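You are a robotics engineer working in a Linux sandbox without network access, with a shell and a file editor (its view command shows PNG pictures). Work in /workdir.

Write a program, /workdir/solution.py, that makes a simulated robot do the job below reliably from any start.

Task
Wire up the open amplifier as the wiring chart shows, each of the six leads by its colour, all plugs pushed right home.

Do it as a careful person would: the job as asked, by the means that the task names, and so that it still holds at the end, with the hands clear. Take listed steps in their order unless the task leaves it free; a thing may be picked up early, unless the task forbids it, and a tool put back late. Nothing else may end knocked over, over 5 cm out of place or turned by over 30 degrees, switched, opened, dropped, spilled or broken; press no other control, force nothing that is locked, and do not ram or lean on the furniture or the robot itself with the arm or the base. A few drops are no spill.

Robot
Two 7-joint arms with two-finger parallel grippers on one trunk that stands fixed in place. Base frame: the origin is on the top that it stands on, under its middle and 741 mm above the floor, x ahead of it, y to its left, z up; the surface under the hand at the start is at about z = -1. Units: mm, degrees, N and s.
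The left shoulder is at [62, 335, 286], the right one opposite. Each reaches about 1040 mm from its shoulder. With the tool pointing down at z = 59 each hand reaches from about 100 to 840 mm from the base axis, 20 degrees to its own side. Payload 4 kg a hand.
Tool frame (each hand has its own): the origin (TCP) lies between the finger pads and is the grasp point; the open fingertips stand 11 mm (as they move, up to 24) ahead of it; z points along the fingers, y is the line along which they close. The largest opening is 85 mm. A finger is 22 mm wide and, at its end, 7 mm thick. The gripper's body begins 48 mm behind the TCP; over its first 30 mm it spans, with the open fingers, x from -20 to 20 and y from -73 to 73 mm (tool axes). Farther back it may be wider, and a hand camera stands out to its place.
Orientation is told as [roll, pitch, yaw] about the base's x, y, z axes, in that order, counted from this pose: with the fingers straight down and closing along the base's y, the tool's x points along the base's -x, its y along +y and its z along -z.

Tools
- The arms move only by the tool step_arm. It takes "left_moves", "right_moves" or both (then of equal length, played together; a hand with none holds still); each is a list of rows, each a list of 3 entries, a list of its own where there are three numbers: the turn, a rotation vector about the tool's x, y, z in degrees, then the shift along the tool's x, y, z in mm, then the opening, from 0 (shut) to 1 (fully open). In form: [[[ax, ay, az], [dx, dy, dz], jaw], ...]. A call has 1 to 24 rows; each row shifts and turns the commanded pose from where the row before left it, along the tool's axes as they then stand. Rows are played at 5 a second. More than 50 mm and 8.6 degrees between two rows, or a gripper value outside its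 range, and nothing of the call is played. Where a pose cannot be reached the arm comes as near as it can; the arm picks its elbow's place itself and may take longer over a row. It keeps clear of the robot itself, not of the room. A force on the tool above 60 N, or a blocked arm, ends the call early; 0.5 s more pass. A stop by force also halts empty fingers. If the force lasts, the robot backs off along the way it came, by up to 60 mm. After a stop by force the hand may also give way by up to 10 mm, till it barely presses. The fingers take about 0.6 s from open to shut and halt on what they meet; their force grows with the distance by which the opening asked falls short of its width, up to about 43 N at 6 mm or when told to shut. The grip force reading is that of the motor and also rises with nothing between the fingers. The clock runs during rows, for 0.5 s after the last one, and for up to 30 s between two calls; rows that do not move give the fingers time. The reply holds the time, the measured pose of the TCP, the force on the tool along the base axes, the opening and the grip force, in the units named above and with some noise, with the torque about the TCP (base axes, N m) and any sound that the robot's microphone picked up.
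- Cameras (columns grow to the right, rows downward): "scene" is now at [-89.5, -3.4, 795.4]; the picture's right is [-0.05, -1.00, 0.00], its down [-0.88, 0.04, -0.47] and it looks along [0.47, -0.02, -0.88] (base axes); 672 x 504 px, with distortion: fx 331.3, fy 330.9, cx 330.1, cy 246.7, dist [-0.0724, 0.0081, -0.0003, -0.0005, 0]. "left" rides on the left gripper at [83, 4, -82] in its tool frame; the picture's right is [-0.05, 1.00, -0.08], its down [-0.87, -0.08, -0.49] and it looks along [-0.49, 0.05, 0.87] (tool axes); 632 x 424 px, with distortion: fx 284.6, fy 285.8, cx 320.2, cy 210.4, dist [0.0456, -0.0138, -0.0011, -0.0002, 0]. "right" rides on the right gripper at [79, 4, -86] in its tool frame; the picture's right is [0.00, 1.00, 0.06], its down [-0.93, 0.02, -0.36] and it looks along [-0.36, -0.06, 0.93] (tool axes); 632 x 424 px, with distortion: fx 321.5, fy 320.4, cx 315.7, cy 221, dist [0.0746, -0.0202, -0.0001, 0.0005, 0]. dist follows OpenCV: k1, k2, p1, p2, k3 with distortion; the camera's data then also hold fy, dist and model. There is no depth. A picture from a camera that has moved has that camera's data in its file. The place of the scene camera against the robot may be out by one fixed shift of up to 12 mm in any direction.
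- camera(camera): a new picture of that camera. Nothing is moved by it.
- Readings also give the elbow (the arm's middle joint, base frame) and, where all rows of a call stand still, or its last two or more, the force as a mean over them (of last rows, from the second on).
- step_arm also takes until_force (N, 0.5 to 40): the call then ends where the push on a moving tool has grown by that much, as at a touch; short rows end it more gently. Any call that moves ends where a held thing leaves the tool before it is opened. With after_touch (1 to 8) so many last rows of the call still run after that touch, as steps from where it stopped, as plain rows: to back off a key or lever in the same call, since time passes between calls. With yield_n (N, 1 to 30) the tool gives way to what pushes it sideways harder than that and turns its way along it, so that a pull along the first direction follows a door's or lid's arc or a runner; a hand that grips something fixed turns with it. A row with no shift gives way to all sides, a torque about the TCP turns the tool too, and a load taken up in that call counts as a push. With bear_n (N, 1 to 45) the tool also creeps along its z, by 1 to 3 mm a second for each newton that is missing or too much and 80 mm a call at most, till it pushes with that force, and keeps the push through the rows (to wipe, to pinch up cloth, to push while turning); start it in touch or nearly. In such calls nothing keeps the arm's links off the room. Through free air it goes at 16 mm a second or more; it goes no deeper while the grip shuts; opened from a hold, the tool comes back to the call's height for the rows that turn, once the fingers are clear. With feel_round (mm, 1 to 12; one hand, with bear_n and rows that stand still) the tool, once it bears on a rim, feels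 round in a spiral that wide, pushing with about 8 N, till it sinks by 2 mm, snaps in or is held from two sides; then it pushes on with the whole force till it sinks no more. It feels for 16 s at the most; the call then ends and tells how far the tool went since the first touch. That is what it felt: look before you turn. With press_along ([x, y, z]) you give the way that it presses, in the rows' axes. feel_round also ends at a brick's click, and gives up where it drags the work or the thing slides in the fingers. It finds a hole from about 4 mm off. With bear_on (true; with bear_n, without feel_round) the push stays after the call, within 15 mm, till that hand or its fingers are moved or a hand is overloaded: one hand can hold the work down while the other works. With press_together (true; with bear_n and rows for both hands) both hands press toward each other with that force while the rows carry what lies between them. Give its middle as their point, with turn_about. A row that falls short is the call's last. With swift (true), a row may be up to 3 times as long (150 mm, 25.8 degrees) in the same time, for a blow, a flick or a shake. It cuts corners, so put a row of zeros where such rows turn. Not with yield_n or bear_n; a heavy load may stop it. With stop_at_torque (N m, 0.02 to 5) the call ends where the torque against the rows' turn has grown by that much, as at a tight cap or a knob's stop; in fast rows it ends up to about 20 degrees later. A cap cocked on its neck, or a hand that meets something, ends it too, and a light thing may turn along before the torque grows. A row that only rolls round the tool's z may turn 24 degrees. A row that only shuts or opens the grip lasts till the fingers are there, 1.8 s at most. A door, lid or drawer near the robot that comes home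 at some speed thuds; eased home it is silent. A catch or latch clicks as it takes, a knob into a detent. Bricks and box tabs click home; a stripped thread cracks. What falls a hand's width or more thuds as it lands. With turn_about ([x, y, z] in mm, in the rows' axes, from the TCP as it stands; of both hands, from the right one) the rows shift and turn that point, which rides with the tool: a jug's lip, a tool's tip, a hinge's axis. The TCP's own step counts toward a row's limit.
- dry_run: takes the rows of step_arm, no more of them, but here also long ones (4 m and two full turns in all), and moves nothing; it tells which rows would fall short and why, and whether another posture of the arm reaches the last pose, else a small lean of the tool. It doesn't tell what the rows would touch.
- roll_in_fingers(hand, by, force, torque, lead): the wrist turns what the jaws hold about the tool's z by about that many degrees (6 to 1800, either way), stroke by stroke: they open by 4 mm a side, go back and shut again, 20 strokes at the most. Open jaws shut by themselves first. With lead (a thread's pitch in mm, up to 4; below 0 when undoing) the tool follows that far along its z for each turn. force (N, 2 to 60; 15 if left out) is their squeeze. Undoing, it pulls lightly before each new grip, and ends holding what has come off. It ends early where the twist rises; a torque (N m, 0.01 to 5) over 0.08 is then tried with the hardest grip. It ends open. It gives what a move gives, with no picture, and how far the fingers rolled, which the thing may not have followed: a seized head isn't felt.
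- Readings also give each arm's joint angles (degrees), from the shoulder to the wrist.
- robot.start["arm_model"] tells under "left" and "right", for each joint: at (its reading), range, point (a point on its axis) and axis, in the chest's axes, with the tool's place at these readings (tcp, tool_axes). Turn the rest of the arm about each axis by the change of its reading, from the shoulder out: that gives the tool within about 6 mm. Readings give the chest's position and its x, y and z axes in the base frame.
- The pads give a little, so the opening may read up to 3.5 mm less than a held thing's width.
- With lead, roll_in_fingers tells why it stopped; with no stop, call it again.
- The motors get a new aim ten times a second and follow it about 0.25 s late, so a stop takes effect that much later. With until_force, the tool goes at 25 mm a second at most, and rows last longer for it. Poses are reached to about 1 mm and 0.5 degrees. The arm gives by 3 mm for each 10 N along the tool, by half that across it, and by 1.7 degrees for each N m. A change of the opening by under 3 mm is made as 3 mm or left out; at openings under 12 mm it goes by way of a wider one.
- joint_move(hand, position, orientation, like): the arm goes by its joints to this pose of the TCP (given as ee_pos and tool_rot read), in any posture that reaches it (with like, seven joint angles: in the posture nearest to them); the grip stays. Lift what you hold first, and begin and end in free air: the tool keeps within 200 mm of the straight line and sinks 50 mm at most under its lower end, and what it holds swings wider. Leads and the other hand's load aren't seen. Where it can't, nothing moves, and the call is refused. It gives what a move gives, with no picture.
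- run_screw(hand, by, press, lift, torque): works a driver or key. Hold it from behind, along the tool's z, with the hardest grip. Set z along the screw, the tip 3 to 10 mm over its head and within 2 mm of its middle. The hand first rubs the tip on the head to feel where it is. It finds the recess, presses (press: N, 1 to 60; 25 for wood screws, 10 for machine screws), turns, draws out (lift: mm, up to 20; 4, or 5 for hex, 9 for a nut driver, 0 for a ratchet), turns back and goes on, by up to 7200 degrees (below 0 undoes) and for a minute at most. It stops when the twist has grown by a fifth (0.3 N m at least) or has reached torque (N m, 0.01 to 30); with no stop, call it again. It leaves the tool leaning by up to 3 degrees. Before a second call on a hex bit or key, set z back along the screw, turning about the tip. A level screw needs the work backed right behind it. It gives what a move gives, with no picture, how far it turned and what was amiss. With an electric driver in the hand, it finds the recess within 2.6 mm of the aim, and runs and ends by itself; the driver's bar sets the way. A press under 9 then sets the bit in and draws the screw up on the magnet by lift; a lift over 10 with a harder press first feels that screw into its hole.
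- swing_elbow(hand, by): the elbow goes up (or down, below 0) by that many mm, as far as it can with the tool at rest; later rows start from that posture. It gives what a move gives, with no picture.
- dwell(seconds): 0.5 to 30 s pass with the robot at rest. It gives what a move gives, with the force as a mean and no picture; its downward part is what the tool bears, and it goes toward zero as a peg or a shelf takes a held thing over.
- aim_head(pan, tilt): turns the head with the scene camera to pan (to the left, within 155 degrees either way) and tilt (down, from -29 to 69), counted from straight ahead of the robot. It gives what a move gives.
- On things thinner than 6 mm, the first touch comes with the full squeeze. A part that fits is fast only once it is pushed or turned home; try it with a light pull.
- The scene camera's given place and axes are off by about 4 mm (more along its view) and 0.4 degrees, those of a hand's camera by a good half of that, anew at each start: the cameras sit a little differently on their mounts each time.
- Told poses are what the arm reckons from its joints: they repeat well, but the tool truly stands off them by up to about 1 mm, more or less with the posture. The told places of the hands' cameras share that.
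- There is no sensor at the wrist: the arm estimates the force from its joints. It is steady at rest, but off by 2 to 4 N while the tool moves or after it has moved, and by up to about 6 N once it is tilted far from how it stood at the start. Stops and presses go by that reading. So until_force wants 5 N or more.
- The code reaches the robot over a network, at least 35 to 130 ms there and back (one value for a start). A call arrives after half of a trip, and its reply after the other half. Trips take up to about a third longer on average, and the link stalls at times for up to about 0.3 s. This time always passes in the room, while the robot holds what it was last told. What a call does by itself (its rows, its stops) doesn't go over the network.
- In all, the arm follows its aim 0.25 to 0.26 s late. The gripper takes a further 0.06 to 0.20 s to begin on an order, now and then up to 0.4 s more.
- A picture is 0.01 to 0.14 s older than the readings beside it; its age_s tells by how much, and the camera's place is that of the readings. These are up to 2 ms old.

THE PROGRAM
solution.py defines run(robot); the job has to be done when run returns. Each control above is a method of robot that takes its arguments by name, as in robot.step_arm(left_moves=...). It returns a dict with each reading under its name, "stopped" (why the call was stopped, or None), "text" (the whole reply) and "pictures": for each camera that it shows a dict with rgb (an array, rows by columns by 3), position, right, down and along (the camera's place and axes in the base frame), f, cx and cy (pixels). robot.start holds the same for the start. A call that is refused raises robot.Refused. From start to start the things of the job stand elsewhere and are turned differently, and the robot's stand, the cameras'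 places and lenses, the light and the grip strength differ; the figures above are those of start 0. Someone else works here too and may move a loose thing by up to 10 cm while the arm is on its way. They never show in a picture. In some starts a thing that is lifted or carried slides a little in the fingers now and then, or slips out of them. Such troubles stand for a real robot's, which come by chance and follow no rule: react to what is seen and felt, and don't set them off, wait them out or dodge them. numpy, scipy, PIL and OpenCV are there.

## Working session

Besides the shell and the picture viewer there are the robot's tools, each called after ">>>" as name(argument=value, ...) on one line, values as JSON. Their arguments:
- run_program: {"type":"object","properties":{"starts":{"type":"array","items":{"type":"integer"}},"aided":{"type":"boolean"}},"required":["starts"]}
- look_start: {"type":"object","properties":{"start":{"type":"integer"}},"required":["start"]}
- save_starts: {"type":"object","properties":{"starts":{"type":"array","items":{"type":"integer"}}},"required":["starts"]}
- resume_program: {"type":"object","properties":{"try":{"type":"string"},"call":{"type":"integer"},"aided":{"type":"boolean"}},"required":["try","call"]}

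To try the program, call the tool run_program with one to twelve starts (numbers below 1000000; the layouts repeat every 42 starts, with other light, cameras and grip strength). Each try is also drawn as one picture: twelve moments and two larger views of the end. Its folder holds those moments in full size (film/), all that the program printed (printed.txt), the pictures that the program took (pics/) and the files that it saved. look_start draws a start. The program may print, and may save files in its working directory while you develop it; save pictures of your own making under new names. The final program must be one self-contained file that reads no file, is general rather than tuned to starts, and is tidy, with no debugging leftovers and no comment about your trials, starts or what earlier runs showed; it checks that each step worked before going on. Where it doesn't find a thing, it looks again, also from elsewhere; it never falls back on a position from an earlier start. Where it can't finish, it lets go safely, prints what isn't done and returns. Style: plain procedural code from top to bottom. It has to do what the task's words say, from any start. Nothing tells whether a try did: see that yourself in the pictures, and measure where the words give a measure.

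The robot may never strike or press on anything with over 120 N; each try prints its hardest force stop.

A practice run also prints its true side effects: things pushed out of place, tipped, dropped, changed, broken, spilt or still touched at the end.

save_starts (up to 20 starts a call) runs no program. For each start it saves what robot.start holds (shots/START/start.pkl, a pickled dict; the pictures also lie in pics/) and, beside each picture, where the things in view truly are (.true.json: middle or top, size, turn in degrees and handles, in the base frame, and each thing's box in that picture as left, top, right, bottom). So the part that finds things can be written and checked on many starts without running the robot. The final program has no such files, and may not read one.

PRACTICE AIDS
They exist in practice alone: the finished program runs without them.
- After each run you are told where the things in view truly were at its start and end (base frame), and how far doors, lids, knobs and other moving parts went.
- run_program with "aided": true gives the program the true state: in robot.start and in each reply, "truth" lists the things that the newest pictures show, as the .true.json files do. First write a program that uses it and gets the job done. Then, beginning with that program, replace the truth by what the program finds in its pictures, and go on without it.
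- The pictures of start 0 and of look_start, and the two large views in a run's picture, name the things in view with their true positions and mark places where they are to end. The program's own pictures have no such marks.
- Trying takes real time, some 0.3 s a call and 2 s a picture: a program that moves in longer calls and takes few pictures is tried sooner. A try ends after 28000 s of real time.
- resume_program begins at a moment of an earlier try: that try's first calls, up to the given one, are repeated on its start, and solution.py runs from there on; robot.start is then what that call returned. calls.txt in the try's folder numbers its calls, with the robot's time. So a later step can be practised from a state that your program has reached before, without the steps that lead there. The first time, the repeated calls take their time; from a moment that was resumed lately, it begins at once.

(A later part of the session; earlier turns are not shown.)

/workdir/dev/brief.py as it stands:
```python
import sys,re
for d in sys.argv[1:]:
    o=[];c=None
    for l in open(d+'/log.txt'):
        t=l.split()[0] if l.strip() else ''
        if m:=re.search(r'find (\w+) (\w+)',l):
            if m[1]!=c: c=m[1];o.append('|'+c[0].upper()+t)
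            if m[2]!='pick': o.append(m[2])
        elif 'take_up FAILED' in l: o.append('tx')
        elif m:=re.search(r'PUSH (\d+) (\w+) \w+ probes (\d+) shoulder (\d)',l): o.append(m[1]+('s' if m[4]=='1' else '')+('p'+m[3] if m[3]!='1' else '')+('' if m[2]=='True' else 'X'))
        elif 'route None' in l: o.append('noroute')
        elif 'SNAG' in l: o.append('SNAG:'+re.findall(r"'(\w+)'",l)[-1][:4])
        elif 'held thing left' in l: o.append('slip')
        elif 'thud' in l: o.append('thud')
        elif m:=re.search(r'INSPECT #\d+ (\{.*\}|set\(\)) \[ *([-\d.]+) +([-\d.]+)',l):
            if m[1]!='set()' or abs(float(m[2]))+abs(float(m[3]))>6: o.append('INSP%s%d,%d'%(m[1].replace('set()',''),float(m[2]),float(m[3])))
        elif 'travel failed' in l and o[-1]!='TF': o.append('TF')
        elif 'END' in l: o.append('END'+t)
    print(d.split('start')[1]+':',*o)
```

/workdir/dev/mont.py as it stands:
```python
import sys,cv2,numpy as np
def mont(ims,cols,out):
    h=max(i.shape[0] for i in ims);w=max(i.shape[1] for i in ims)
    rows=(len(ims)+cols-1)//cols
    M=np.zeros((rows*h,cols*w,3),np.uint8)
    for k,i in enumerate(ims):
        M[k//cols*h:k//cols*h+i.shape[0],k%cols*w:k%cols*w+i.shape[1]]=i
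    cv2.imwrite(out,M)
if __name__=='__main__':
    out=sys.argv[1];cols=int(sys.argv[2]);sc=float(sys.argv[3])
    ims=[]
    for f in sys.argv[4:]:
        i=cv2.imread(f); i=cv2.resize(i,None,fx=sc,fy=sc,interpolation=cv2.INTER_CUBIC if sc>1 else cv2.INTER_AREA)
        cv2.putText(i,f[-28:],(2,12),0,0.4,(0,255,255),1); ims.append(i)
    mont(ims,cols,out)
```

```bash
cd /workdir && sed -n 1,290p src/50_job.py
```

```text
# ---------------------------------------------------------------- handling the plugs

# Where the pin is tried, from the expected middle of the hole: (toward the hand, along the line of the fingers).
PROBES = ((0, 0), (2.6, 0), (-2.6, 0), (1.3, 2.3), (-1.3, -2.3), (1.3, -2.3), (-1.3, 2.3),
          (5.2, 0), (-5.2, 0), (0, 4.6), (0, -4.6))
# The hardest push with a pinched plug, which would slide between the pads, and on a plug's back end.
GRIP_PUSH, SHOULDER_PUSH = 21.0, 32.0
# Up to this push, a plug does not snap while the loop of its own cord is caught under it.
WARY_PUSH = 26.0
# A plug that leans in its hole jams, so a push on its back end is tried from these offsets toward the hand.
WIGGLES = (0.0, 3.5, -3.0)
WIDEST_GAP = 1.3
PAD_CORNER = np.array([PAD_HALF_WIDTH, 0.0, FINGERTIP])
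# A plug that stands in a socket can be taken this much deeper than one on the bench.
DEEPER = 4.0


def holds(hand, back=GRIP_BACK):
    gap = W.reading[hand + "_finger_gap"]
    return W.gap[hand] == 0 and (0.7 < gap < 9 if back == CORD_BACK else abs(gap - opening(play=0)) < 1.7)


def let_go(hand):
    set_gap(hand, max(opening(), W.reading[hand + "_finger_gap"] + 6 * (W.gap[hand] == 0)))
    withdraw(hand)


def forget_lead(colour, last_seen):
    """Takes a lead that has been carried off out of the maps, and notes where to look for it."""
    W.ground[W.ground == ground_code(colour)] = BARE
    W.plugs = [plug for plug in W.plugs if plug.colour != colour]
    W.last_seen[colour], W.vain_steps[colour] = last_seen, []


def close_on(hand, p, R):
    """Comes down to a pose at the bench and shuts the fingers, unless they meet something on the way."""
    on_the_bench = tip_height(p, R) < 1.8
    if come_down(hand, p, R, (28, 15)):
        follow(hand, [(p - 5 * UP * on_the_bench, R)], 4.0, until_force=6)
        short = measured_pose(hand)[0][2] - p[2]
        if short < 2.5:
            shift(hand, UP * (0.8 if on_the_bench else -short))
            set_gap(hand, 0.0)


def take_up(pick):
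    """Closes the fingers on a plug that lies on the bench.  Gives the place of its face in the tool's frame, or None."""
    hand = pick.hand
    W.tried_grips.append((hand, grip_point(pick.plug, pick.back), pick.lean))
    p, R = pick_pose(grip_point(pick.plug, pick.back), pick.plug.axis, pick.lean, pick.flip)
    set_gap(hand, opening())
    plug = go_to(hand, stand_off(p, R), R) and refine_plug([take(hand)], pick.plug, 6)
    if not plug:
        W.plugs = [plug for plug in W.plugs if plug is not pick.plug]
        W.last_seen[pick.plug.colour] = middle_of(pick.plug)
        return None
    if pick.gap < W.gap[hand]:
        set_gap(hand, pick.gap)
    close_on(hand, *pick_pose(grip_point(plug, pick.back), plug.axis, pick.lean, pick.flip))
    if holds(hand, pick.back):
        p, R = measured_pose(hand)
        return (plug.face - p) @ R * [1, 0, 1]
    let_go(hand)
    return None


def put_down(hand, p, R):
    follow(hand, [(p - 3 * UP, R)], 4.0, until_force=6)
    let_go(hand)


def move_plug(move):
    """Lays a plug in a better place.  A twisted lead is first lifted until it hangs, so that the twist falls out."""
    hand, colour, face = move.hand, move.plug.colour, take_up(move)
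    if face is None:
        return
    p, R = measured_pose(hand)
    lifts = [((HANG_LENGTH, 0.5), (0.85 * HANG_LENGTH, 0.8))] * mate_within(move.plug, 30) + [((50, 0.1),)]
    for lift, (end_p, end_R, end_q) in ((lift, target) for lift in lifts for target in move.onward):
        here, there = p + R @ face, end_p + end_R @ face
        stations = [(here + rise * W.scale * UP, share) for rise, share in ((0, 0), (25, 0)) + lift]
        poses = plan_carry(hand, face, stations + [(there + 50 * UP, 1), (there + 10 * UP, 1)], end_q, end_R)
        if poses:
            passed = feel_along(hand, poses)
            if passed < len(poses):
                follow(hand, poses[passed::-1], 25.0)
                end_p, end_R = p, R
            W.ground[W.ground == ground_code(colour)] = BARE
            W.last_seen[colour] = end_p
            return put_down(hand, end_p, end_R)
    let_go(hand)


def drag_lead(colour, drag):
    """Draws a lead over the bench."""
    hand, p, R = drag.hand, drag.p, drag.R
    W.tried_grips.append((hand, drag.point, 0.0))
    set_gap(hand, drag.gap)
    if go_to(hand, stand_off(p, R), R):
        close_on(hand, p, R)
        if holds(hand) or holds(hand, CORD_BACK):
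            feel_along(hand, [(p + 14 * UP + share * drag.pull, R) for share in np.linspace(0, 1, 9)])
            forget_lead(colour, measured_pose(hand)[0] - 70 * unit(drag.pull))
        let_go(hand)


def route_to_socket(here, option, lead_in):
    """The stations of a plug's face from where it is to a point over its socket.

    The first plug of a lead goes so high that the other one hangs clear, covering the distance lead_in as it rises.
    It keeps that plug outside the case, sets it down at the landing and tows it in from there.
    """
    top = socket_top(option.socket)
    if option.landing is None:
        return ((here, 0), (here + 20 * UP, 0), (at_height(0.85 * here + 0.15 * top, top[2] + 65), 0.25),
                (at_height(0.5 * here + 0.5 * top, top[2] + 85), 0.85), (top + 10 * option.side + 62 * UP, 1))
    hang, way = top + option.landing, unit(option.landing)
    corners = []
    if off_case(np.linspace(here, hang, 30)[4:-4]).min() == 0 and off_case(here) > 0:
        corners = [from_amp((-CASE_HALF[0] - 45, np.clip(to_amp(end)[1], -CASE_HALF[1] - 30, CASE_HALF[1] + 30)), 0)
                   for end in (here, hang)]
    plan = at_height([here] + corners + [hang], 0.0)
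    plan[0] += lead_in * unit(at_height(W.amp_middle, 0.0) - plan[0])
    under = cells(np.linspace(plan[:-1], plan[1:], 30))
    plan[:, 2] = W.bench + HANG_LENGTH * W.scale + np.clip(np.maximum(W.heights[2][under], W.loops[under]).max(), 30, 130)
    gone = np.r_[0, np.cumsum(norm(np.diff(plan, axis=0)))]
    return ([(here, 0), (here + 40 * UP, 0)] + list(zip(plan, 0.3 + 0.5 * gone / gone[-1]))
            + [(at_height(hang, W.bench + 0.85 * HANG_LENGTH * W.scale), 0.93), (hang - 30 * way + TOW_HEIGHT * UP, 1),
               (top + 15 * way + TOW_HEIGHT * UP, 1)])


def plan_delivery(hand, face, options):
    """The first of some deliveries that the arm can make from where it holds a plug, with its poses; or None."""
    p, R = measured_pose(hand)
    for option in options[:6] + options[6:40:3]:
        for lead_in in (0, 70):
            option.poses = plan_carry(hand, face, route_to_socket(p + R @ face, option, lead_in), option.q, option.R)
            if option.poses:
                return option
    return None


def sight_socket(sightings, socket):
    """The top of a socket as the hand's camera has seen it from close by."""
    def misses(x):
        return np.concatenate([x / (2.0, 2.0, 1.3)] + [
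            (hole_misses(view, holes, x) / [[0.35 if hole[0] == socket else 1.2] for hole in holes]).ravel()
            for view, holes in sightings if holes])

    return socket_top(socket) + least_squares(misses, np.zeros(3), loss="soft_l1", f_scale=2.0).x


def level(hand):
    return measured_pose(hand)[0][2]


def touch_down(hand, most):
    """Goes down until the hand bears lightly on something, by so many millimetres at the most.  Gives its level."""
    shift(hand, -most * UP, 1.5, until_force=6)
    shift(hand, -2 * UP)
    return level(hand)


def bear_on(hand, spot, force):
    """One small step toward a downward force.  The hand keeps over a spot, unless that takes a great sideways force.
    Gives the force reached."""
    load = force_on(hand) - W.idle_force
    strain = max(norm(load[:2]) - 6 - load[2] / 4, 0) * unit(load[:2])
    sideways = 0.7 * (spot - measured_pose(hand)[0])[:2] + 0.4 * strain
    moved = shift(hand, at_height(sideways, -np.clip((force - load[2]) / 2.2, -12, 0.9 + force / 25)))
    return force_on(hand)[2] - W.idle_force[2] if moved else force


def bear_down(hand, spot, most, lowest):
    """Pushes down until a force or a level is reached, or a snap has come."""
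    for _ in range(24):
        if "snap" in W.sounds or level(hand) < lowest or bear_on(hand, spot, most + 3) > most:
            break


def ease_off(hand, spot, force=0.0):
    for _ in range(5):
        if bear_on(hand, spot, force) < force + 4 and norm((spot - measured_pose(hand)[0])[:2]) < 1.2:
            break


def press(hand, most, lowest, offsets=(0.0,)):
    """Pushes on a plug whose pin is in its hole, from one offset after another, until it snaps.  Tells whether it has."""
    start = measured_pose(hand)[0]
    for offset in offsets:
        if np.any(offset) and "snap" not in W.sounds and level(hand) > lowest:
            ease_off(hand, start + offset, 12)
        bear_down(hand, start + offset, most, lowest)
    return heard("snap")


def feel_for_hole(hand, face, option):
    """Sets the pin of the held plug into a socket's hole, where it sinks lower than on the flat beside it.
    Gives the socket's top and the place that the hand will have when the plug is home; or None."""
    socket, R = option.socket, option.R
    pin = W.scale * (13 if socket in JACK_SOCKETS else 9) * UP
    sightings = []
    for aside, rise in ((0, 22), (5, 12)):
        view = take(hand)
        sightings.append((view, find_holes(view, 7)))
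        top = sight_socket(sightings, socket)
        touch = top + pin - R @ face
        if not come_down(hand, touch + aside * R[:, 1], R, (rise,)):
            return None
    if not any(holes for _, holes in sightings):
        return None
    heard("snap")
    flat = touch_down(hand, 16)
    for along, across in PROBES if -7 < flat - touch[2] < 10 else ():
        aside = along * option.side + across * R[:, 1]
        spot = at_height(touch + aside, flat)
        in_place = shift(hand, 9 * UP) and come_down(hand, spot, R, (4, 2.5))
        W.idle_force = force_on(hand)
        if not (in_place and come_down(hand, spot, R, (-3.5,)) and holds(hand)):
            return None
        for sunk, force in ((0.7, 12), (1.6, 18)):
            if level(hand) < flat - sunk:
                bear_down(hand, spot, force, flat - 2.8)
        if level(hand) < flat - 2.8:
            return top + aside / 2, spot - pin
        flat = max(flat, level(hand) - 0.3)
    return None


def press_shoulder(hand, top, option, snapped, most):
    """Pushes a plug that stands in its socket right home by its back end, with the pads' corners on both sides of the
    cord.  That gives more force than the grip does.  Tells whether it has snapped by now."""
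    home = top + PLUG_BODY * W.scale * UP - option.R @ PAD_CORNER + (min(option.lean, 55) - 46) / 10 * option.side
    set_gap(hand, opening())
    if feel_along(hand, [(home + 17 * UP, option.R)]) and come_down(hand, home, option.R, (13, 10)):
        W.idle_force = force_on(hand)
        set_gap(hand, 5.5)
        if touch_down(hand, 14) > home[2] - 3:
            snapped = snapped or press(hand, most, home[2] - 3.5, np.outer(WIGGLES, option.side))
        if snapped:
            bear_down(hand, measured_pose(hand)[0], SHOULDER_PUSH - 2, home[2] - 7)
        ease_off(hand, measured_pose(hand)[0])
    return snapped


def take_standing(hand, top, grip):
    """Closes the open fingers on a plug that stands in a socket."""
    p, R = seated_pose(top - DEEPER * grip.side, grip.side, grip.lean)
    if follow(hand, [(p - 12 * R[:, 2] + 4 * UP, R)], 16.0) and follow(hand, [(p, R)], until_force=9):
        set_gap(hand, 0.0)
    return holds(hand)


def pull_out(hand, snapped):
    """Draws a plug up out of its socket, gently and then with a tug, and tells whether it has come out in the fingers.
    One that has snapped in comes out with a pop; until then the amplifier hangs on it, and has to be set down again."""
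    (p, R), pops = measured_pose(hand), W.sounds.count("pop")
    for rise, stride in ((24, 3.0), (30, 15.0), (36, 36.0)):
        for _ in range(3):
            if level(hand) < p[2] + 18:
                follow(hand, [(p + rise * UP, R)], stride)
        if not snapped or W.sounds.count("pop") > pops or not holds(hand):
            return holds(hand)
        follow(hand, [(p + 2 * UP, R)], 3.0)
    return False


def push_home(hand, colour, face, option):
    """Pushes a plug into its socket until it has snapped and no gap shows under it.  Failing that, takes it out again."""
    found = feel_for_hole(hand, face, option)
    if found is None:
        return False
    top, home = found
    snapped = press(hand, GRIP_PUSH, home[2])
    ease_off(hand, measured_pose(hand)[0])
    astray = measured_pose(hand)[0] - home
    snapped |= heard("snap")
    if not snapped and (astray[2] < -3 or norm(astray[:2]) > 4):
        return False
    doubts, pops = W.doubted.count(option.socket), W.sounds.count("pop")
    most = WARY_PUSH if option.landing is None and doubts < 2 else SHOULDER_PUSH
    snapped = press_shoulder(hand, top, option, snapped, most)
    if snapped and W.sounds.count("pop") == pops and (doubts > 2 or gap_under_plug(take(hand), colour, top) < WIDEST_GAP):
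        return True
    W.doubted.append(option.socket)
    set_gap(hand, opening())
    return take_standing(hand, top + 2 * UP, option) and not pull_out(hand, snapped)
```

```bash
cd /workdir && sed -n 290,570p src/50_job.py; cat dev/dbg.py; cat dev/mk.sh dev/sub.py
```

```text
def stand_aside(hand, colour, face, mate):
    """Brings an upright plug down to a free spot of the bench, with its mate a little way ahead of the hand."""
    p, R = measured_pose(hand)
    here = p + R @ face
    ways, heights = grid(WAYS, (16, 30, 50, 80)).reshape(-1, 2).T
    spots = at_height(mate + 80 * heading(ways), W.bench + heights)
    q, cost = rate_poses(hand, spots - R @ face, np.tile(R, (len(spots), 1, 1)), opening())
    cost += (heights / 8 + ground_cost(colour, spots[:, None] + 25 * heading(WAYS))
             + np.maximum(80 - off_case(spots), 0) / 8 + np.maximum(ROOMY_FROM - spots[:, 0], 0) / 25
             + 8 * np.maximum(heading(ways) @ R[:, 2], 0))
    for i in (i for i in np.argsort(cost)[:12] if np.isfinite(cost[i])):
        poses = plan_carry(hand, face, ((here, 0), (at_height(spots[i], here[2]), 1), (spots[i], 1)), q[i], R)
        if poses:
            feel_along(hand, poses)
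            return


def deliver(hand, colour, face, option):
    """Takes a held plug to a socket, pushes it home and lets go.  Failing that, lays it on the bench."""
    p, R = measured_pose(hand)
    first = option.landing is not None
    mate = socket_top(option.socket) + (170 * unit(option.landing) if first else 0)
    passed = feel_along(hand, option.poses)
    arrived = passed == len(option.poses)
    if arrived and holds(hand) and push_home(hand, colour, face, option):
        W.seated[option.socket] = colour
        W.tried_landings += [(option.socket, option.landing)] * first
        update_heights()
        forget_lead(colour, mate)
    elif not holds(hand):
        forget_lead(colour, mate)
    else:
        W.tried_sides.append((hand, option.socket, option.side))
        way_back = [(measured_pose(hand)[0] + 24 * UP, option.R)] * arrived + option.poses[:max(passed - 1, 1)][::-1]
        if arrived and first:
            feel_along(hand, way_back[:6])
            stand_aside(hand, colour, face, mate)
            forget_lead(colour, mate)
        elif feel_along(hand, way_back) == len(way_back):
            return put_down(hand, p, R)
    let_go(hand)


def plug_in(pick):
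    face = take_up(pick)
    if face is not None:
        option = plan_delivery(pick.hand, face, pick.onward)
        if option:
            deliver(pick.hand, pick.plug.colour, face, option)
        else:
            let_go(pick.hand)


def replug(colour, pull):
    """Pulls out the one seated plug of a lead and delivers it anew, which lays the other plug on the bench again."""
    hand, socket = pull.hand, pull.socket
    W.tried_sides.append((hand, socket, pull.side))
    p, R = seated_pose(socket_top(socket), pull.side, pull.lean)
    set_gap(hand, opening())
    if not go_to(hand, stand_off(p, R), R):
        return
    view = take(hand)
    top = sight_socket([(view, find_holes(view, 7))], socket)
    del W.seated[socket]
    update_heights()
    if take_standing(hand, top, pull):
        p, R = measured_pose(hand)
        face = (top - p) @ R * [1, 0, 1]
        option = plan_delivery(hand, face, pull.onward)
        if option and pull_out(hand, True):
            return deliver(hand, colour, face, option)
    W.seated[socket] = colour
    update_heights()
    let_go(hand)


# ---------------------------------------------------------------- keeping track

# Places on the bench, in the amplifier's measure, from which the leads are looked for.
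LOOKOUTS = (((60, -290), "right"), ((-130, -270), "right"), ((-210, -70), "right"),
            ((-210, 70), "left"), ((-130, 270), "left"), ((70, 290), "left"))


def working_hand():
    return max(HANDS, key=lambda hand: np.abs(joints(hand) - rest_posture(hand)).max())


def look_down(hand, point, distance):
    return go_and_look(hand, point, distance) or go_and_look(other(hand), point, distance)


def search_amp():
    """Looks round for the amplifier with the head, the arms out of the way."""
    for hand in HANDS:
        rest(hand)
    for pan in (0, 25, -25):
        order(W.robot.aim_head, pan=pan, tilt=60)
        if spot_amp(take("scene")):
            return True
    return False


def sockets_seen(view):
    """How many sockets a picture shows where they are expected, empty or with their plugs."""
    return len(find_holes(view, 6)) + sum(plug_shows(view, socket) for socket in W.seated)


def follow_amp(view):
    """Finds the amplifier's place anew if a picture from above shows that it has moved.  Gives the latest picture."""
    places = [(W.amp_middle, W.amp_yaw)]
    if sockets_seen(view) < 6 and (spot_amp(view) or search_amp()):
        places.append((W.amp_middle, W.amp_yaw))
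        update_heights()
        view = look_down(view.camera, from_amp((-20, 0), 70), 300) or view
    fits = []
    for place, searches in [(place, (16, 5)) for place in places] + [(places[0], ())]:
        W.amp_middle, W.amp_yaw = place
        for search in searches:
            holes = find_holes(view, search)
            if holes and np.median(norm(hole_misses(view, holes, 0))) > 2:
                fit_amp([(view, holes)], False)
        fits.append((sockets_seen(view), W.amp_middle, W.amp_yaw))
    _, W.amp_middle, W.amp_yaw = max(fits, key=lambda fit: fit[0])
    update_heights()
    return view


def plug_is_gone(socket):
    """Whether a socket, looked at from several sides, never shows its plug."""
    blanks = 0
    for way in heading(np.radians([0, 90, -90, 180])):
        view = go_and_look(working_hand(), socket_top(socket) + 42 * UP, 250, 0.45 * way - UP)
        if view and plug_shows(view, socket):
            return False
        blanks += bool(view) and sockets_seen(view) > 5
    return blanks > 1


def inspect_amp():
    """Strikes off the plugs that are no longer in their sockets, looking closely after a pop and at the end."""
    view = look_down(working_hand(), from_amp((-20, 0), 70), 300)
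    if view:
        view = follow_amp(view)
        closely = heard("pop") or len(W.seated) == len(SOCKETS)
        for socket in list(W.seated):
            # From straight above, glare can make an empty socket look like a white plug.
            doubtful = closely and (W.seated[socket] == "white" or not plug_shows(view, socket))
            if find_holes(view, 4, [socket]) or doubtful and plug_is_gone(socket):
                forget_lead(W.seated.pop(socket), socket_top(socket))
        update_heights()


def next_step(colour):
    """Takes a fresh look at a lead's loose plugs, from one place after another, until they are all measured or there is
    a good way to go on.  Gives the best thing to do, or None."""
    guess = best_pick(colour, deliveries(colour)) if loose_plugs(colour) and colour not in W.last_seen else None
    spots = [middle_of(plug) for plug in sorted(loose_plugs(colour), key=lambda plug: not guess or plug is not guess.plug)]
    if len(spots) == 2 and norm(spots[0] - spots[1]) < 130:
        spots = [np.mean(spots, 0)]
    if colour in W.last_seen:
        spots.insert(0, W.last_seen.pop(colour))
    close = [(guess.hand if guess else working_hand(), on_bench(spot), far) for far in (230, 350) for spot in spots]
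    wide = [(who, from_amp(place, PLUG_RADIUS), 340) for place, who in LOOKOUTS]
    wide.sort(key=lambda look: norm(look[1] - (spots + [socket_top(W.wiring[colour][0])])[0]))
    step = None
    for look in close + wide[:3 if anchor_of(colour) is not None else None]:
        views = [look_down(*look)]
        if not views[0]:
            continue
        survey(views[0])
        update_heights()
        fresh = [plug for plug in loose_plugs(colour) if plug.view is views[0]]
        measured = list(filter(None, [measure_plug(views[0].camera, plug, views) for plug in fresh]))
        W.plugs = [plug for plug in W.plugs if all(plug is not old for old in fresh)] + measured
        if measured:
            second_try = step is not None
            step, effort = best_step(colour)
            if effort < 13 or len(measured) == len(open_sockets(colour)) or second_try:
                return step
    return best_step(colour)[0]


def wire_lead(colour):
    """Works on one lead until it is done, or for as long as there is something to try."""
    for _ in range(14):
        step = next_step(colour) if open_sockets(colour) else None
        if step is None:
            return
        W.vain_steps[colour].append(step.kind)
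        if step.kind == "move":
            move_plug(step)
        elif step.kind == "drag":
            drag_lead(colour, step)
        elif step.kind == "pick":
            plug_in(step)
            inspect_amp()
        else:
            replug(colour, step)
            inspect_amp()


# ---------------------------------------------------------------- the job

def set_up(robot):
    vars(W).clear()
    W.robot, W.reading, W.sounds, W.random = robot, robot.start, "", np.random.default_rng(0)
    W.arm = {hand: arm_model(robot.start, hand) for hand in HANDS}
    W.gap = dict.fromkeys(HANDS, FULL_GAP)
    W.camera_fix = {camera: np.zeros(6) for camera in HANDS + ("scene",)}
    W.white = dict.fromkeys(HANDS, np.array([1.05, 1.03, 0.92]))
    W.camera_mount = {hand: (robot.start["pictures"][hand]["position"] - measured_pose(hand)[0]) @ measured_pose(hand)[1]
                      for hand in HANDS}
    W.scale, W.bench, W.wiring, W.seated = 1.0, -3.0, None, {}
    W.plugs, W.last_seen, W.tried_grips, W.tried_sides, W.tried_landings, W.doubted = [], {}, [], [], [], []
    W.vain_steps = {colour: [] for colour in TINTS}
    W.heights, W.loops = [np.full(MAP_XY.shape[:2], 200.0)] * 3, np.zeros(MAP_XY.shape[:2])
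    W.clutter = np.zeros(MAP_XY.shape[:2], bool)
    W.ground = np.full(MAP_XY.shape[:2], UNSEEN, np.int8)


def study_bench():
    """Measures the amplifier with both hands' cameras, reads the chart and maps the leads."""
    if not (spot_amp(as_view("scene", W.robot.start["pictures"]["scene"])) or search_amp()):
        return False
    W.chart = SimpleNamespace(foot=W.amp_middle + [125, 0], yaw=0.0, scale=1.5, lean=np.radians(30))
    update_heights()
    sightings, views = [], []
    for hand in HANDS:
        way = 1 if hand == "left" else -1
        colours = []
        for across, distance, yaw in ((0, 300, 0), (-60 * way, 240, way * np.pi / 2), (60 * way, 240, -way * np.pi / 2)):
            view = go_and_look(hand, from_amp((-20, across), SOCKET_HEIGHT + 5), distance, (0, -across / 120, -1), yaw)
            for search in (20, 5):
                holes = find_holes(view, search) if view else []
                if len(holes) > 3:
                    fit_amp(sightings + [(view, holes)], True)
            if len(holes) > 3:
                sightings.append((view, holes))
                colours += [hole[2] / hole[2].mean() for hole in holes]
                W.white[hand] = np.median(colours, 0)
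        update_heights()
        for sideways in (0, 0.4, -0.4):
            if W.wiring is None:
                view = go_and_look(hand, at_height(W.amp_middle + [110, 0], W.bench + 150), 290, (1, sideways, -0.8), 0)
                score, chart = spot_chart(view) if view else (0, None)
                if score > 0.6:
                    W.chart, W.wiring = chart, read_chart(view, chart)
                    update_heights()
        views += [go_and_look(hand, from_amp(place, 30), 320) for place, who in LOOKOUTS if who == hand]
    for view in filter(None, views):
        survey(view)
    update_heights()
    return len(sightings) > 1 and W.wiring is not None


def run(robot):
    set_up(robot)
    if not study_bench():
        print("Not done: the amplifier or its wiring chart could not be made out; no lead is plugged in.")
        return
    for colour in 3 * wiring_order():
        try:
            wire_lead(colour)
        except robot.Refused as refusal:
            print(f"A move was refused while wiring the {colour} lead: {refusal}")
            let_go(working_hand())
    for hand in HANDS:
        rest(hand)
    for colour in W.wiring:
        for socket in open_sockets(colour):
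            print(f"Not done: the {colour} lead is not plugged into {SOCKET_NAMES[socket]}.")


# ---- debug wrappers
import pickle,time,traceback,json
_jo=open('joints.txt','w')
_out=open('log.txt','w');_t0=time.time();_log=[];_truth={}
np.set_printoptions(precision=1,suppress=True,linewidth=220)
def say(*a): print('%5.0f %4.0f'%(W.reading['time'],time.time()-_t0),*[round(float(x),2) if isinstance(x,(float,np.floating)) else x for x in a],file=_out,flush=True)
def wrap(name,after):
    f=globals()[name]
    def g(*a,**k):
        r=f(*a,**k);after(r,*a,**k);return r
    globals()[name]=g
class Counted:
    def __init__(s,r): s.r=r;s.n=0
    def __getattr__(s,k):
        f=getattr(s.r,k)
        if k in('start','Refused'): return f
        def g(**kw):
            s.n+=1
            try: r=f(**kw)
            except s.r.Refused as e: say('  REFUSED',k,e);raise
            if k=='dry_run' and 'fall short' in r['text']: say('  dry',r['text'][:170])
            elif k!='dry_run' and k!='camera' and (r['stopped'] and 'until_force' not in kw or 'out of reach' in r['text']): say('  STOP',k,r['stopped'] or 'out of reach')
            if k=='step_arm' and kw.get('until_force')==SNAG_FORCE and r['stopped']: say('   felt',[r[h+'_contact_force'] for h in HANDS if h+'_moves' in kw])
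            for so in list(getattr(W,'seated',[]))[:1]:
                a=[np.array(t['centre']) for t in r.get('truth') or [] if t['name']==W.seated[so]+' plug' and t.get('tilt',90)<15]
                if a and min(norm(x-_truth.get('amp',x)) for x in a)<40 or len(a)==2 or _truth.get('so')!=so and a:
                    if _truth.get('so')!=so: _truth.update(so=so,amp=min(a,key=lambda x:norm(x-socket_top(so))))
                    a=min(a,key=lambda x:norm(x-_truth['amp']))
                    if norm(a-_truth['amp'])>3.2: say('  AMP MOVED',a-_truth['amp'],k,[f.name for f in traceback.extract_stack()[-9:-2] if f.name not in('g','<genexpr>')],'call',s.n);_truth['amp']=a
            if 'left_joint angles' in r and k not in('camera','dry_run'): print(json.dumps([s.n,k,r['time'],[r[h+'_joint angles'] for h in HANDS],[r[h+'_contact_force'] for h in HANDS],[r[h+'_finger_gap'] for h in HANDS],r['stopped'],[f.name for f in traceback.extract_stack()[-9:-2] if f.name not in('g','<genexpr>')],kw if k=='joint_move' or len(kw.get('left_moves') or kw.get('right_moves') or [])>3 else None]),file=_jo,flush=True)
            if r.get('heard'): say('  heard',r['heard'])
            return r
        return g
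def take(camera):
    r=W.robot.camera(camera=camera);pic=r['pictures'][camera]
    _log.append((camera,pic,{k:v for k,v in W.reading.items() if k not in('pictures','truth')},r.get('truth')))
    _truth['now']=r.get('truth') or [];_truth['n']=W.robot.n
    return as_view(camera,pic)
def tr(colour): return [(t['centre'],t.get('tilt')) for t in _truth.get('now',[]) if t['name']==colour+' plug']
def hd(a): return int(np.degrees(np.arctan2(a[1],a[0])))
def pl(p): return '%s h%d t%d s%.2f'%(middle_of(p).round(),hd(p.axis),-np.degrees(np.arcsin(p.axis[2])),p.score)
def now(c): return [(t['centre'],t.get('tilt')) for t in W.reading.get('truth',[]) if t['name']==c+' plug']
def near(p): return min(now(_truth['c']),key=lambda t:norm(t[0]-p),default=None)
wrap('study_bench',lambda r:say('study',r,W.amp_middle,np.degrees(W.amp_yaw),W.bench,'%.3f'%W.scale,[W.camera_fix[h][:3] for h in HANDS],{c:sum(p.colour==c for p in W.plugs) for c in TINTS}))
_ns=next_step
def next_step(c):
    _truth.update(c=c);r=_ns(c)
    say('find',c,r and r.kind,'#%d'%(len(_log)-1),[pl(p) for p in loose_plugs(c)],tr(c));return r
wrap('best_drag',lambda r,c,o:say('  DRAG',r and (r.hand,r.point,r.pull,round(r.gap),round(r.cost,1))))
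wrap('drag_lead',lambda r,c,d:say('  dragged',now(c),'call',W.robot.n))
wrap('gap_under_plug',lambda r,v,c,t:(say('    GAP #%d'%(len(_log)-1),r,near(t),near(t) and near(t)[0][2]-t[2]),_gaps.append((len(_log)-1,t,_truth['c']))))
_gaps=[]
wrap('feel_along',lambda r,h,ps:r<len(ps) and say('  SNAG',[f.name for f in traceback.extract_stack()[-4:-2]],r,len(ps),force_on(h),measured_pose(h)[0],W.reading['stopped'],'call',W.robot.n))
wrap('best_pick',lambda r,c,o:say('  pick',r and (r.hand,pl(r.plug),'lean %d gap %d cost %.1f onward %.1f sock %d'%(r.lean,r.gap,r.cost,r.onward[0].cost,r.onward[0].socket))))
wrap('wiring_order',lambda r:say('order',r))
wrap('close_on',lambda r,h,p,R:holds(h) or say('    closed',W.gap[h],W.reading[h+'_finger_gap'],measured_pose(h)[0]-p))
wrap('best_pull',lambda r,c,s:say('  PULL',r and (r.hand,r.socket,r.lean,r.cost)))
wrap('best_move',lambda r,c,o,s:say('  move',r and (r.hand,pl(r.plug),'back %d lean %d flip %d cost %.1f'%(r.back,r.lean,r.flip,r.cost),r.onward[0][0])))
wrap('refine_plug',lambda r,v,p,s=5:s==6 and say('    refine #%d'%(len(_log)-1),r and ((r.face-p.face)[:2],hd(r.axis)-hd(p.axis))))
def _tu(r,pick):
    h=pick.hand;p,R=measured_pose(h);_truth['tip']=tip_height(p,R);_truth['lean']=pick.lean
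    say('  take_up',r if r is not None else 'FAILED','back',pick.back,'gap',W.reading[h+'_finger_gap'],W.reading[h+'_grasp_force'],'tip z',tip_height(p,R),near(p),'call',W.robot.n)
wrap('take_up',_tu)
wrap('travel',lambda r,h,q,*a:r or say('  travel failed',h,joints(h),q))
wrap('go_to',lambda r,h,p,R:r or say('  go_to failed',h,p))
wrap('stand_aside',lambda r,h,*a:say('  STAND ASIDE',measured_pose(h)[0]))
wrap('take_standing',lambda r,h,*a:say('  take_standing',r,W.reading[h+'_finger_gap']))
wrap('pull_out',lambda r,h,s:say('  pull_out',r,W.reading[h+'_finger_gap']))
wrap('go_and_look',lambda r,h,t,*a:r or say('  no view',h,t))
wrap('plan_delivery',lambda o,h,f,os:say('  route',o and 'sock %d side %d way %s %s %.1f rank %d/%d'%(o.socket,hd(o.side),o.landing is not None and (hd(o.landing),int(norm(o.landing))),o.q.round(),o.cost,[x is o for x in os].index(True),len(os))))
wrap('sight_socket',lambda r,ss,s:say('    sight #%d'%(len(_log)-1),r-socket_top(s),[x[0] for x in ss[-1][1]]) or _truth.update(top=r))
_ia=inspect_amp
def inspect_amp():
    a=dict(W.seated);m=W.amp_middle;_ia()
    if a!=W.seated or m is not W.amp_middle: say('INSPECT #%d'%(len(_log)-1),set(a)-set(W.seated),W.amp_middle-m)
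_ph=push_home
def rel(e,R): return np.array([e@unit(-R[:,2]*[1,1,0]),e@R[:,1],e[2]])
def push_home(hand,c,face,o):
    socket,R=o.socket,o.R
    _truth['face']=face;_truth['first']=None;_truth['k']=0;_truth['sh']=0;r=_ph(hand,c,face,o);_truth.pop('face');t=near(socket_top(socket));f=_truth['first']
    say('  PUSH',socket,r,hand,'probes',_truth['k'],'shoulder',_truth['sh'],'lean',o.lean,'tip',_truth.get('tip'),'err',f and t and (rel(np.array(f[0])-t[0],R),f[1],t[1]),'call',W.robot.n);return r
def where(h):
    p,R=measured_pose(h);return rel(p+R@_truth['face']-_truth['top'],R),W.reading[h+'_contact_force'][2],near(p)
def _cd(r,h,p,R,rises):
    if 'face' in _truth and rises[-1]<0:
        _truth['k']+=1;say('    probe',*where(h))
        if _truth['first'] is None: _truth['first']=near(p)
wrap('come_down',_cd)
def _sh(r,h,by,*a,**k): _truth['peak']=max(_truth.get('peak',0),W.reading[h+'_contact_force'][2])
wrap('shift',_sh)
wrap('touch_down',lambda r,h,m:(say('    touch',m,*where(h)),_truth.update(peak=0,sh=_truth['sh']+(m==14))))
_wi=press;_truth['tr']=[]
def press(h,most,*a):
    r=_wi(h,most,*a);say('    bear',most,r,*where(h),'|',' '.join(_truth['tr']));_truth['tr']=[];return r
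def _bo(r,h,spot,f):
    w=where(h);_truth['tr'].append('%.1f,%.1f,%d,%s%s'%(w[0][0],w[0][2],r,w[2] and w[2][1],'!'*('snap' in W.sounds)))
wrap('bear_on',_bo)
def _ps(r,h,t,o,s,m): say('    finish',s,r,'|',' '.join(_truth['tr']));_truth['tr']=[];_truth['sh']=int(not s)
wrap('press_shoulder',_ps)
_run=run
def run(robot):
    try: _run(Counted(robot));say('END',W.seated)
    except Exception: traceback.print_exc(file=_out);_out.flush();raise
    finally: W.gaps=_gaps;pickle.dump((_log,{k:v for k,v in vars(W).items() if k not in('robot','heights','loops','reading','clutter','plugs')}),open('log.pkl','wb'))
wrap('plug_is_gone',lambda r,s:say('  GONE?',s,r,'#%d'%(len(_log)-1)))
cd /workdir; cat src/*.py dev/dbg.py > solution.py; python -m py_compile solution.py && date
def sub(f,a,b):
    s=open(f).read();assert s.count(a)==1,(f,a,s.count(a));open(f,'w').write(s.replace(a,b))
def redef(f,name,b):
    import re
    s=open(f).read();m=re.search(r'^def %s\(.*?(?=^\n\n|\Z)'%name,s,re.S|re.M);assert m,name
    open(f,'w').write(s[:m.start()]+b.lstrip('\n')+s[m.end():] if b else s[:m.start()-2]+s[m.end():])
```

```bash
cd /workdir && cat dev/t42.py; python dev/t42.py | tail -70; ls runs | tail -30
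```

```text
import re,glob,sys
R=[]
for d in sorted(glob.glob('runs/02[8-9]_*')+glob.glob('runs/03*')):
    try: t=open(d+'/log.txt').read()
    except: continue
    sc=float(re.search(r'study True \[.*?\] \S+ \S+ (\S+)',t)[1])
    for m in re.finditer(r'route sock[^\n]*\n((?:(?!route sock).)*?PUSH (\d+) (\w+) \w+ probes (\d+) shoulder (\d)[^\n]*)',t,re.S):
        b=m[1];s=int(m[2]);sn=re.search(r'(?:[-\d.]+,[-\d.]+,(-?\d+),\w+ )?[-\d.]+,[-\d.]+,(-?\d+),\w+!',b)
        f=max(int(sn[1] or 0),int(sn[2])) if sn else 99
        be=re.search(r'bear 21.0 (\w+) \[ *\S+ +\S+ +([-\d.]+)',b);fl=re.search(r'touch 16 \[ *\S+ +\S+ +([-\d.]+)',b)
        gp=re.search(r'GAP #(\d+)',b)
        if m[5]=='1': R.append((s<4,round(sc*(13 if s<4 else 9)-float(fl[1])+float(be[2]),1),f,'%s#%s'%(d[14:],gp and gp[1])))
for j in (True,False):
    print('jack' if j else 'other',*['%.1f/%dN%s'%(r[1],r[2],':'+r[3] if r[2]>22 and r[1]<2 else '') for r in sorted(R) if r[0]==j])
jack -0.7/99N:165#None -0.6/32N:126#109 -0.1/23N:53#51 0.0/19N 0.4/27N:176#78 0.5/25N:39#59 0.7/25N:165#53 0.7/25N:165#88 0.9/99N:43#None 2.3/20N 2.4/19N 2.4/20N 2.4/21N 2.4/28N 2.6/16N 2.6/35N 2.8/23N 2.8/25N 2.8/30N 2.9/17N 3.0/22N 3.0/25N 3.1/18N 3.1/24N 3.1/25N 3.2/15N 3.2/19N 3.2/19N 3.2/20N 3.3/20N 3.4/17N 3.4/20N 3.4/24N 3.4/99N 3.6/9N 3.6/13N 3.6/23N 3.8/17N 4.5/16N 4.6/21N 7.2/17N
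other -0.0/22N 0.2/19N 1.4/99N:100#None 1.6/10N 1.6/24N:31#32 2.2/17N 2.4/17N 2.5/19N 2.5/29N 2.8/15N 2.8/17N 2.8/26N 2.8/27N 2.9/13N 2.9/18N 2.9/20N 2.9/32N 2.9/33N 3.0/20N 3.0/24N 3.0/26N 3.0/99N 3.1/15N 3.1/16N 3.1/17N 3.1/18N 3.1/24N 3.1/29N 3.2/20N 3.2/20N 3.2/35N 3.3/18N 3.3/20N 3.3/22N 3.3/24N 3.4/16N 3.4/16N 3.4/19N 3.4/22N 3.4/24N 3.4/99N 3.5/20N 3.5/20N 3.5/21N 3.5/24N 3.6/18N 3.6/18N 3.6/25N 3.7/18N 3.7/19N 3.7/21N 3.8/16N 3.8/20N 3.8/22N 3.8/22N 3.8/24N 3.8/24N 3.8/25N 4.0/22N 4.0/25N 4.3/13N
029_start30
029_start31
030_start43
030_start46
030_start50
030_start53
031_start23
031_start26
031_start27
031_start32
031_start33
031_start34
031_start35
032_start32
032_start33
032_start36
032_start37
032_start38
032_start39
032_start40
032_start41
032_start75
033_start152
033_start153
033_start158
033_start159
033_start162
033_start165
033_start176
033_start32
```

```bash
cd /workdir && python dev/brief.py runs/033_start165 runs/032_start39 | cut -c1-1500; grep -n "green\|PUSH [23] \|GAP\|take_standing\|pull_out\|ASIDE" runs/033_start165/log.txt | cut -c1-200 | head -60; cat dev/pics.py dev/off.py dev/t21.py
```

```text
165: |Y127 move 7 8 |R400 move 4 9s |G721 2sX 3sp8X 3 pull 3 move move 2s |W1405 1 0p0X 0 |B1700 5 10 |P1944 6 11 END2137
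39: |Y130 move noroute 7 8 |R442 move 4s 9 |G774 2s 3 |W977 0 move move 1 |B1270 5 10 |P1512 6 11p3 END1715
1:   88   85 study True [363.9  62. ] 4.63 -3.96 0.931 [array([ 0.4, -1. , -2.8]), array([-1.6, -0.4,  3.3])] {'white': 0, 'yellow': 2, 'red': 2, 'green': 2, 'blue': 2, 'purple': 2}
2:   88  416 order ['yellow', 'red', 'green', 'white', 'blue', 'purple']
23:  280  683     GAP #22 -0.0 ([383.0, 143.0, 47.0], 2) 9.35
42:  361  825     GAP #29 -0.0 ([388.0, 88.0, 47.0], 2) 9.58
63:  577 1137     GAP #39 -0.0 ([341.0, 18.0, 47.0], 3) 9.58
79:  687 1333     GAP #46 -0.0 ([391.0, 41.0, 47.0], 2) 9.67
83:  721 1370 find green pick #49 ['[ 317. -131.    2.] h121 t0 s1.79', '[ 279. -190.    2.] h116 t0 s1.77'] [([278.0, -187.0, 2.0], 90), ([315.0, -129.0, 2.0], 90)]
96:  809 1533     GAP #53 2.2 ([308.0, 66.0, 46.0], 3) 7.96
97:  813 1541   take_standing True 12.0
99:  815 1549   pull_out True 12.0
100:  815 1549   PUSH 2 False right probes 1 shoulder 1 lean 55.0 tip 0.97 err (array([  0.,  -0., -16.]), 0, 4) call 412
101:  830 1585   STAND ASIDE [188.8 -92.3  40.8]
103:  856 1614 find green pick #58 ['[211. -77.   2.] h69 t0 s1.79', '[ 209. -102.    8.] h169 t44 s1.65'] [([211.0, -73.0, 2.0], 90), ([207.0, -102.0, 10.0], 48)]
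121:  979 1809   take_standing False 0.0
122:  979 1809   PUSH 3 False left probes 8 shoulder 1 lean 55.0 tip 10.93 err (array([-18.,  -5.,  30.]), 2, 90) call 503
124: 1002 1830 find green pick #64 ['[193.  82.   3.] h-151 t4 s1.80'] [([190.0, 80.0, 2.0], 87), ([294.0, -10.0, 28.0], 90)]
136: 1080 1992     GAP #68 -0.0 ([300.0, 13.0, 45.0], 0) 7.99
137: 1080 1992   PUSH 3 True left probes 1 shoulder 0 lean 40.0 tip 1.18 err (array([ 0., -0., 10.]), 1, 0) call 560
141: 1110 2020 find green pull #71 ['[258.  49.   7.] h-84 t29 s1.75'] [([300.0, 13.0, 45.0], 0), ([258.0, 47.0, 7.0], 59)]
143: 1133 2036   take_standing True 11.5
146: 1136 2044   pull_out True 11.5
155: 1210 2223     GAP #75 -0.0 ([300.0, 13.0, 45.0], 1) 6.86
156: 1210 2223   PUSH 3 True right probes 1 shoulder 0 lean 55.0 tip 1.18 err (array([ 0.,  0., 10.]), 0, 1) call 621
159: 1230 2243 find green move #78 ['[186. -70.   4.] h-145 t-11 s1.77'] [([300.0, 13.0, 45.0], 1), ([183.0, -72.0, 4.0], 101)]
164: 1276 2289 find green move #81 ['[178. -27.   5.] h175 t-13 s1.79'] [([300.0, 13.0, 45.0], 0), ([174.0, -27.0, 5.0], 104)]
168: 1324 2345 find green pick #84 ['[166.  73.   2.] h171 t0 s1.77'] [([300.0, 13.0, 45.0], 0), ([162.0, 73.0, 2.0], 90)]
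181: 1381 2480     GAP #88 -0.0 ([306.0, 65.0, 45.0], 0) 7.64
182: 1381 2480   PUSH 2 True right probes 1 shoulder 1 lean 40.0 tip 1.01 err (array([ 0., -0., 10.]), 0, 0) call 728
197: 1503 2685     GAP #96 0.0 ([303.0, 107.0, 45.0], 1) 7.92
223: 1672 2922     GAP #109 0.0 ([297.0, 166.0, 45.0], 0) 7.89
239: 1817 3167     GAP #116 0.4 ([314.0, -25.0, 47.0], 4) 9.71
254: 1905 3307     GAP #123 -0.0 ([395.0, -13.0, 47.0], 0) 9.21
270: 2029 3501     GAP #132 0.8 None None
285: 2114 3645     GAP #139 1.2 None None
289: 2137 3663 END {7: 'yellow', 8: 'yellow', 4: 'red', 9: 'red', 3: 'green', 2: 'green', 1: 'white', 0: 'white', 5: 'blue', 10: 'blue', 6: 'purple', 11: 'purple'}
import sys,pickle,cv2,numpy as np
sys.path.insert(0,'dev')
from mont import mont
log,w=pickle.load(open('runs/'+sys.argv[1]+'/log.pkl','rb'));sc=float(sys.argv[2]);ims=[]
for n in sys.argv[3:]:
    i=cv2.resize(np.asarray(log[int(n)][1]['rgb'],np.uint8)[...,::-1],None,fx=sc,fy=sc,interpolation=cv2.INTER_AREA);cv2.putText(i,n,(2,14),0,0.5,(0,255,255),1);ims.append(i)
mont(ims,min(len(ims),int(2.01/sc)),'/tmp/m.png')
import pickle,glob,sys,time
sys.path.insert(0,'dev')
from mont import mont
exec(''.join(open(f).read() for f in sorted(glob.glob('src/*.py'))))
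np.set_printoptions(precision=2,suppress=True,linewidth=200)
def load(d):
    log,w=pickle.load(open(d+'/log.pkl','rb'))
    vars(W).clear();W.white=dict.fromkeys(HANDS,np.array([1.05,1.03,.92]));vars(W).update(w);W.clutter=np.zeros(MAP_XY.shape[:2],bool);update_heights()
    V=[]
    for cam,pic,rd,tr in log:
        W.reading=rd;v=as_view(cam,pic);v.truth=tr;v.reading=rd;V.append(v)
    return V
_load=load
def load(d):
    V=_load(d)
    if '011_' in d or '010_' in d:
        for h in HANDS: W.white[h]=np.median([x[2]/x[2].mean() for v in [v for v in V if v.camera==h][:3] for x in find_holes(v,5)],0)
    return V
exec(open('dev/off.py').read())
import re
def hd(a): return int(round(np.degrees(np.arctan2(a[1],a[0]))))
def state(d,upto,skip=()):
    V=load(d)
    m=re.search(r'study True \[ *([-\d.]+) +([-\d.]+) *\] ([-\d.]+)',open(d+'/log.txt').read());W.amp_middle=np.array([float(m[1]),float(m[2])]);W.amp_yaw=np.radians(float(m[3]))
    W.seated={};W.plugs=[];W.ground[:]=UNSEEN;W.tried_sides=[];W.tried_landings=[];W.tried_grips=[];update_heights()
    for i in upto: survey(V[i])
    update_heights();return V
def show(s): return s and (s.kind,s.hand,round(s.cost,1),getattr(s,'lean',None),middle_of(s.plug) if hasattr(s,'plug') else (s.point,s.pull))
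if __name__=='__main__':
    V=state('runs/021_start42',[4,5,6,10,11,12])
    print({t['name'] for v in V for t in v.truth})
    print([(middle_of(p),p.score) for p in loose_plugs('red')])
    o=deliveries('red')
    for plug in loose_plugs('red'):
        m,a,on=rate_new_lies(plug,o);print(len(m),np.sort(on)[:5],W.heights[0][cells(np.linspace(middle_of(plug),middle_of(plug)+[100,0,0],11))])
    for c in TINTS:
        t=time.time();print(c,len(cord_stretches(c)[0]),show(best_drag(c,0)),round(time.time()-t))
    print(show(best_move('red',o)))
```

```bash
cd /workdir && python dev/pics.py 033_start165 0.66 47 51 52 54 85 86 87 88 89
```

```text
(no output)
```

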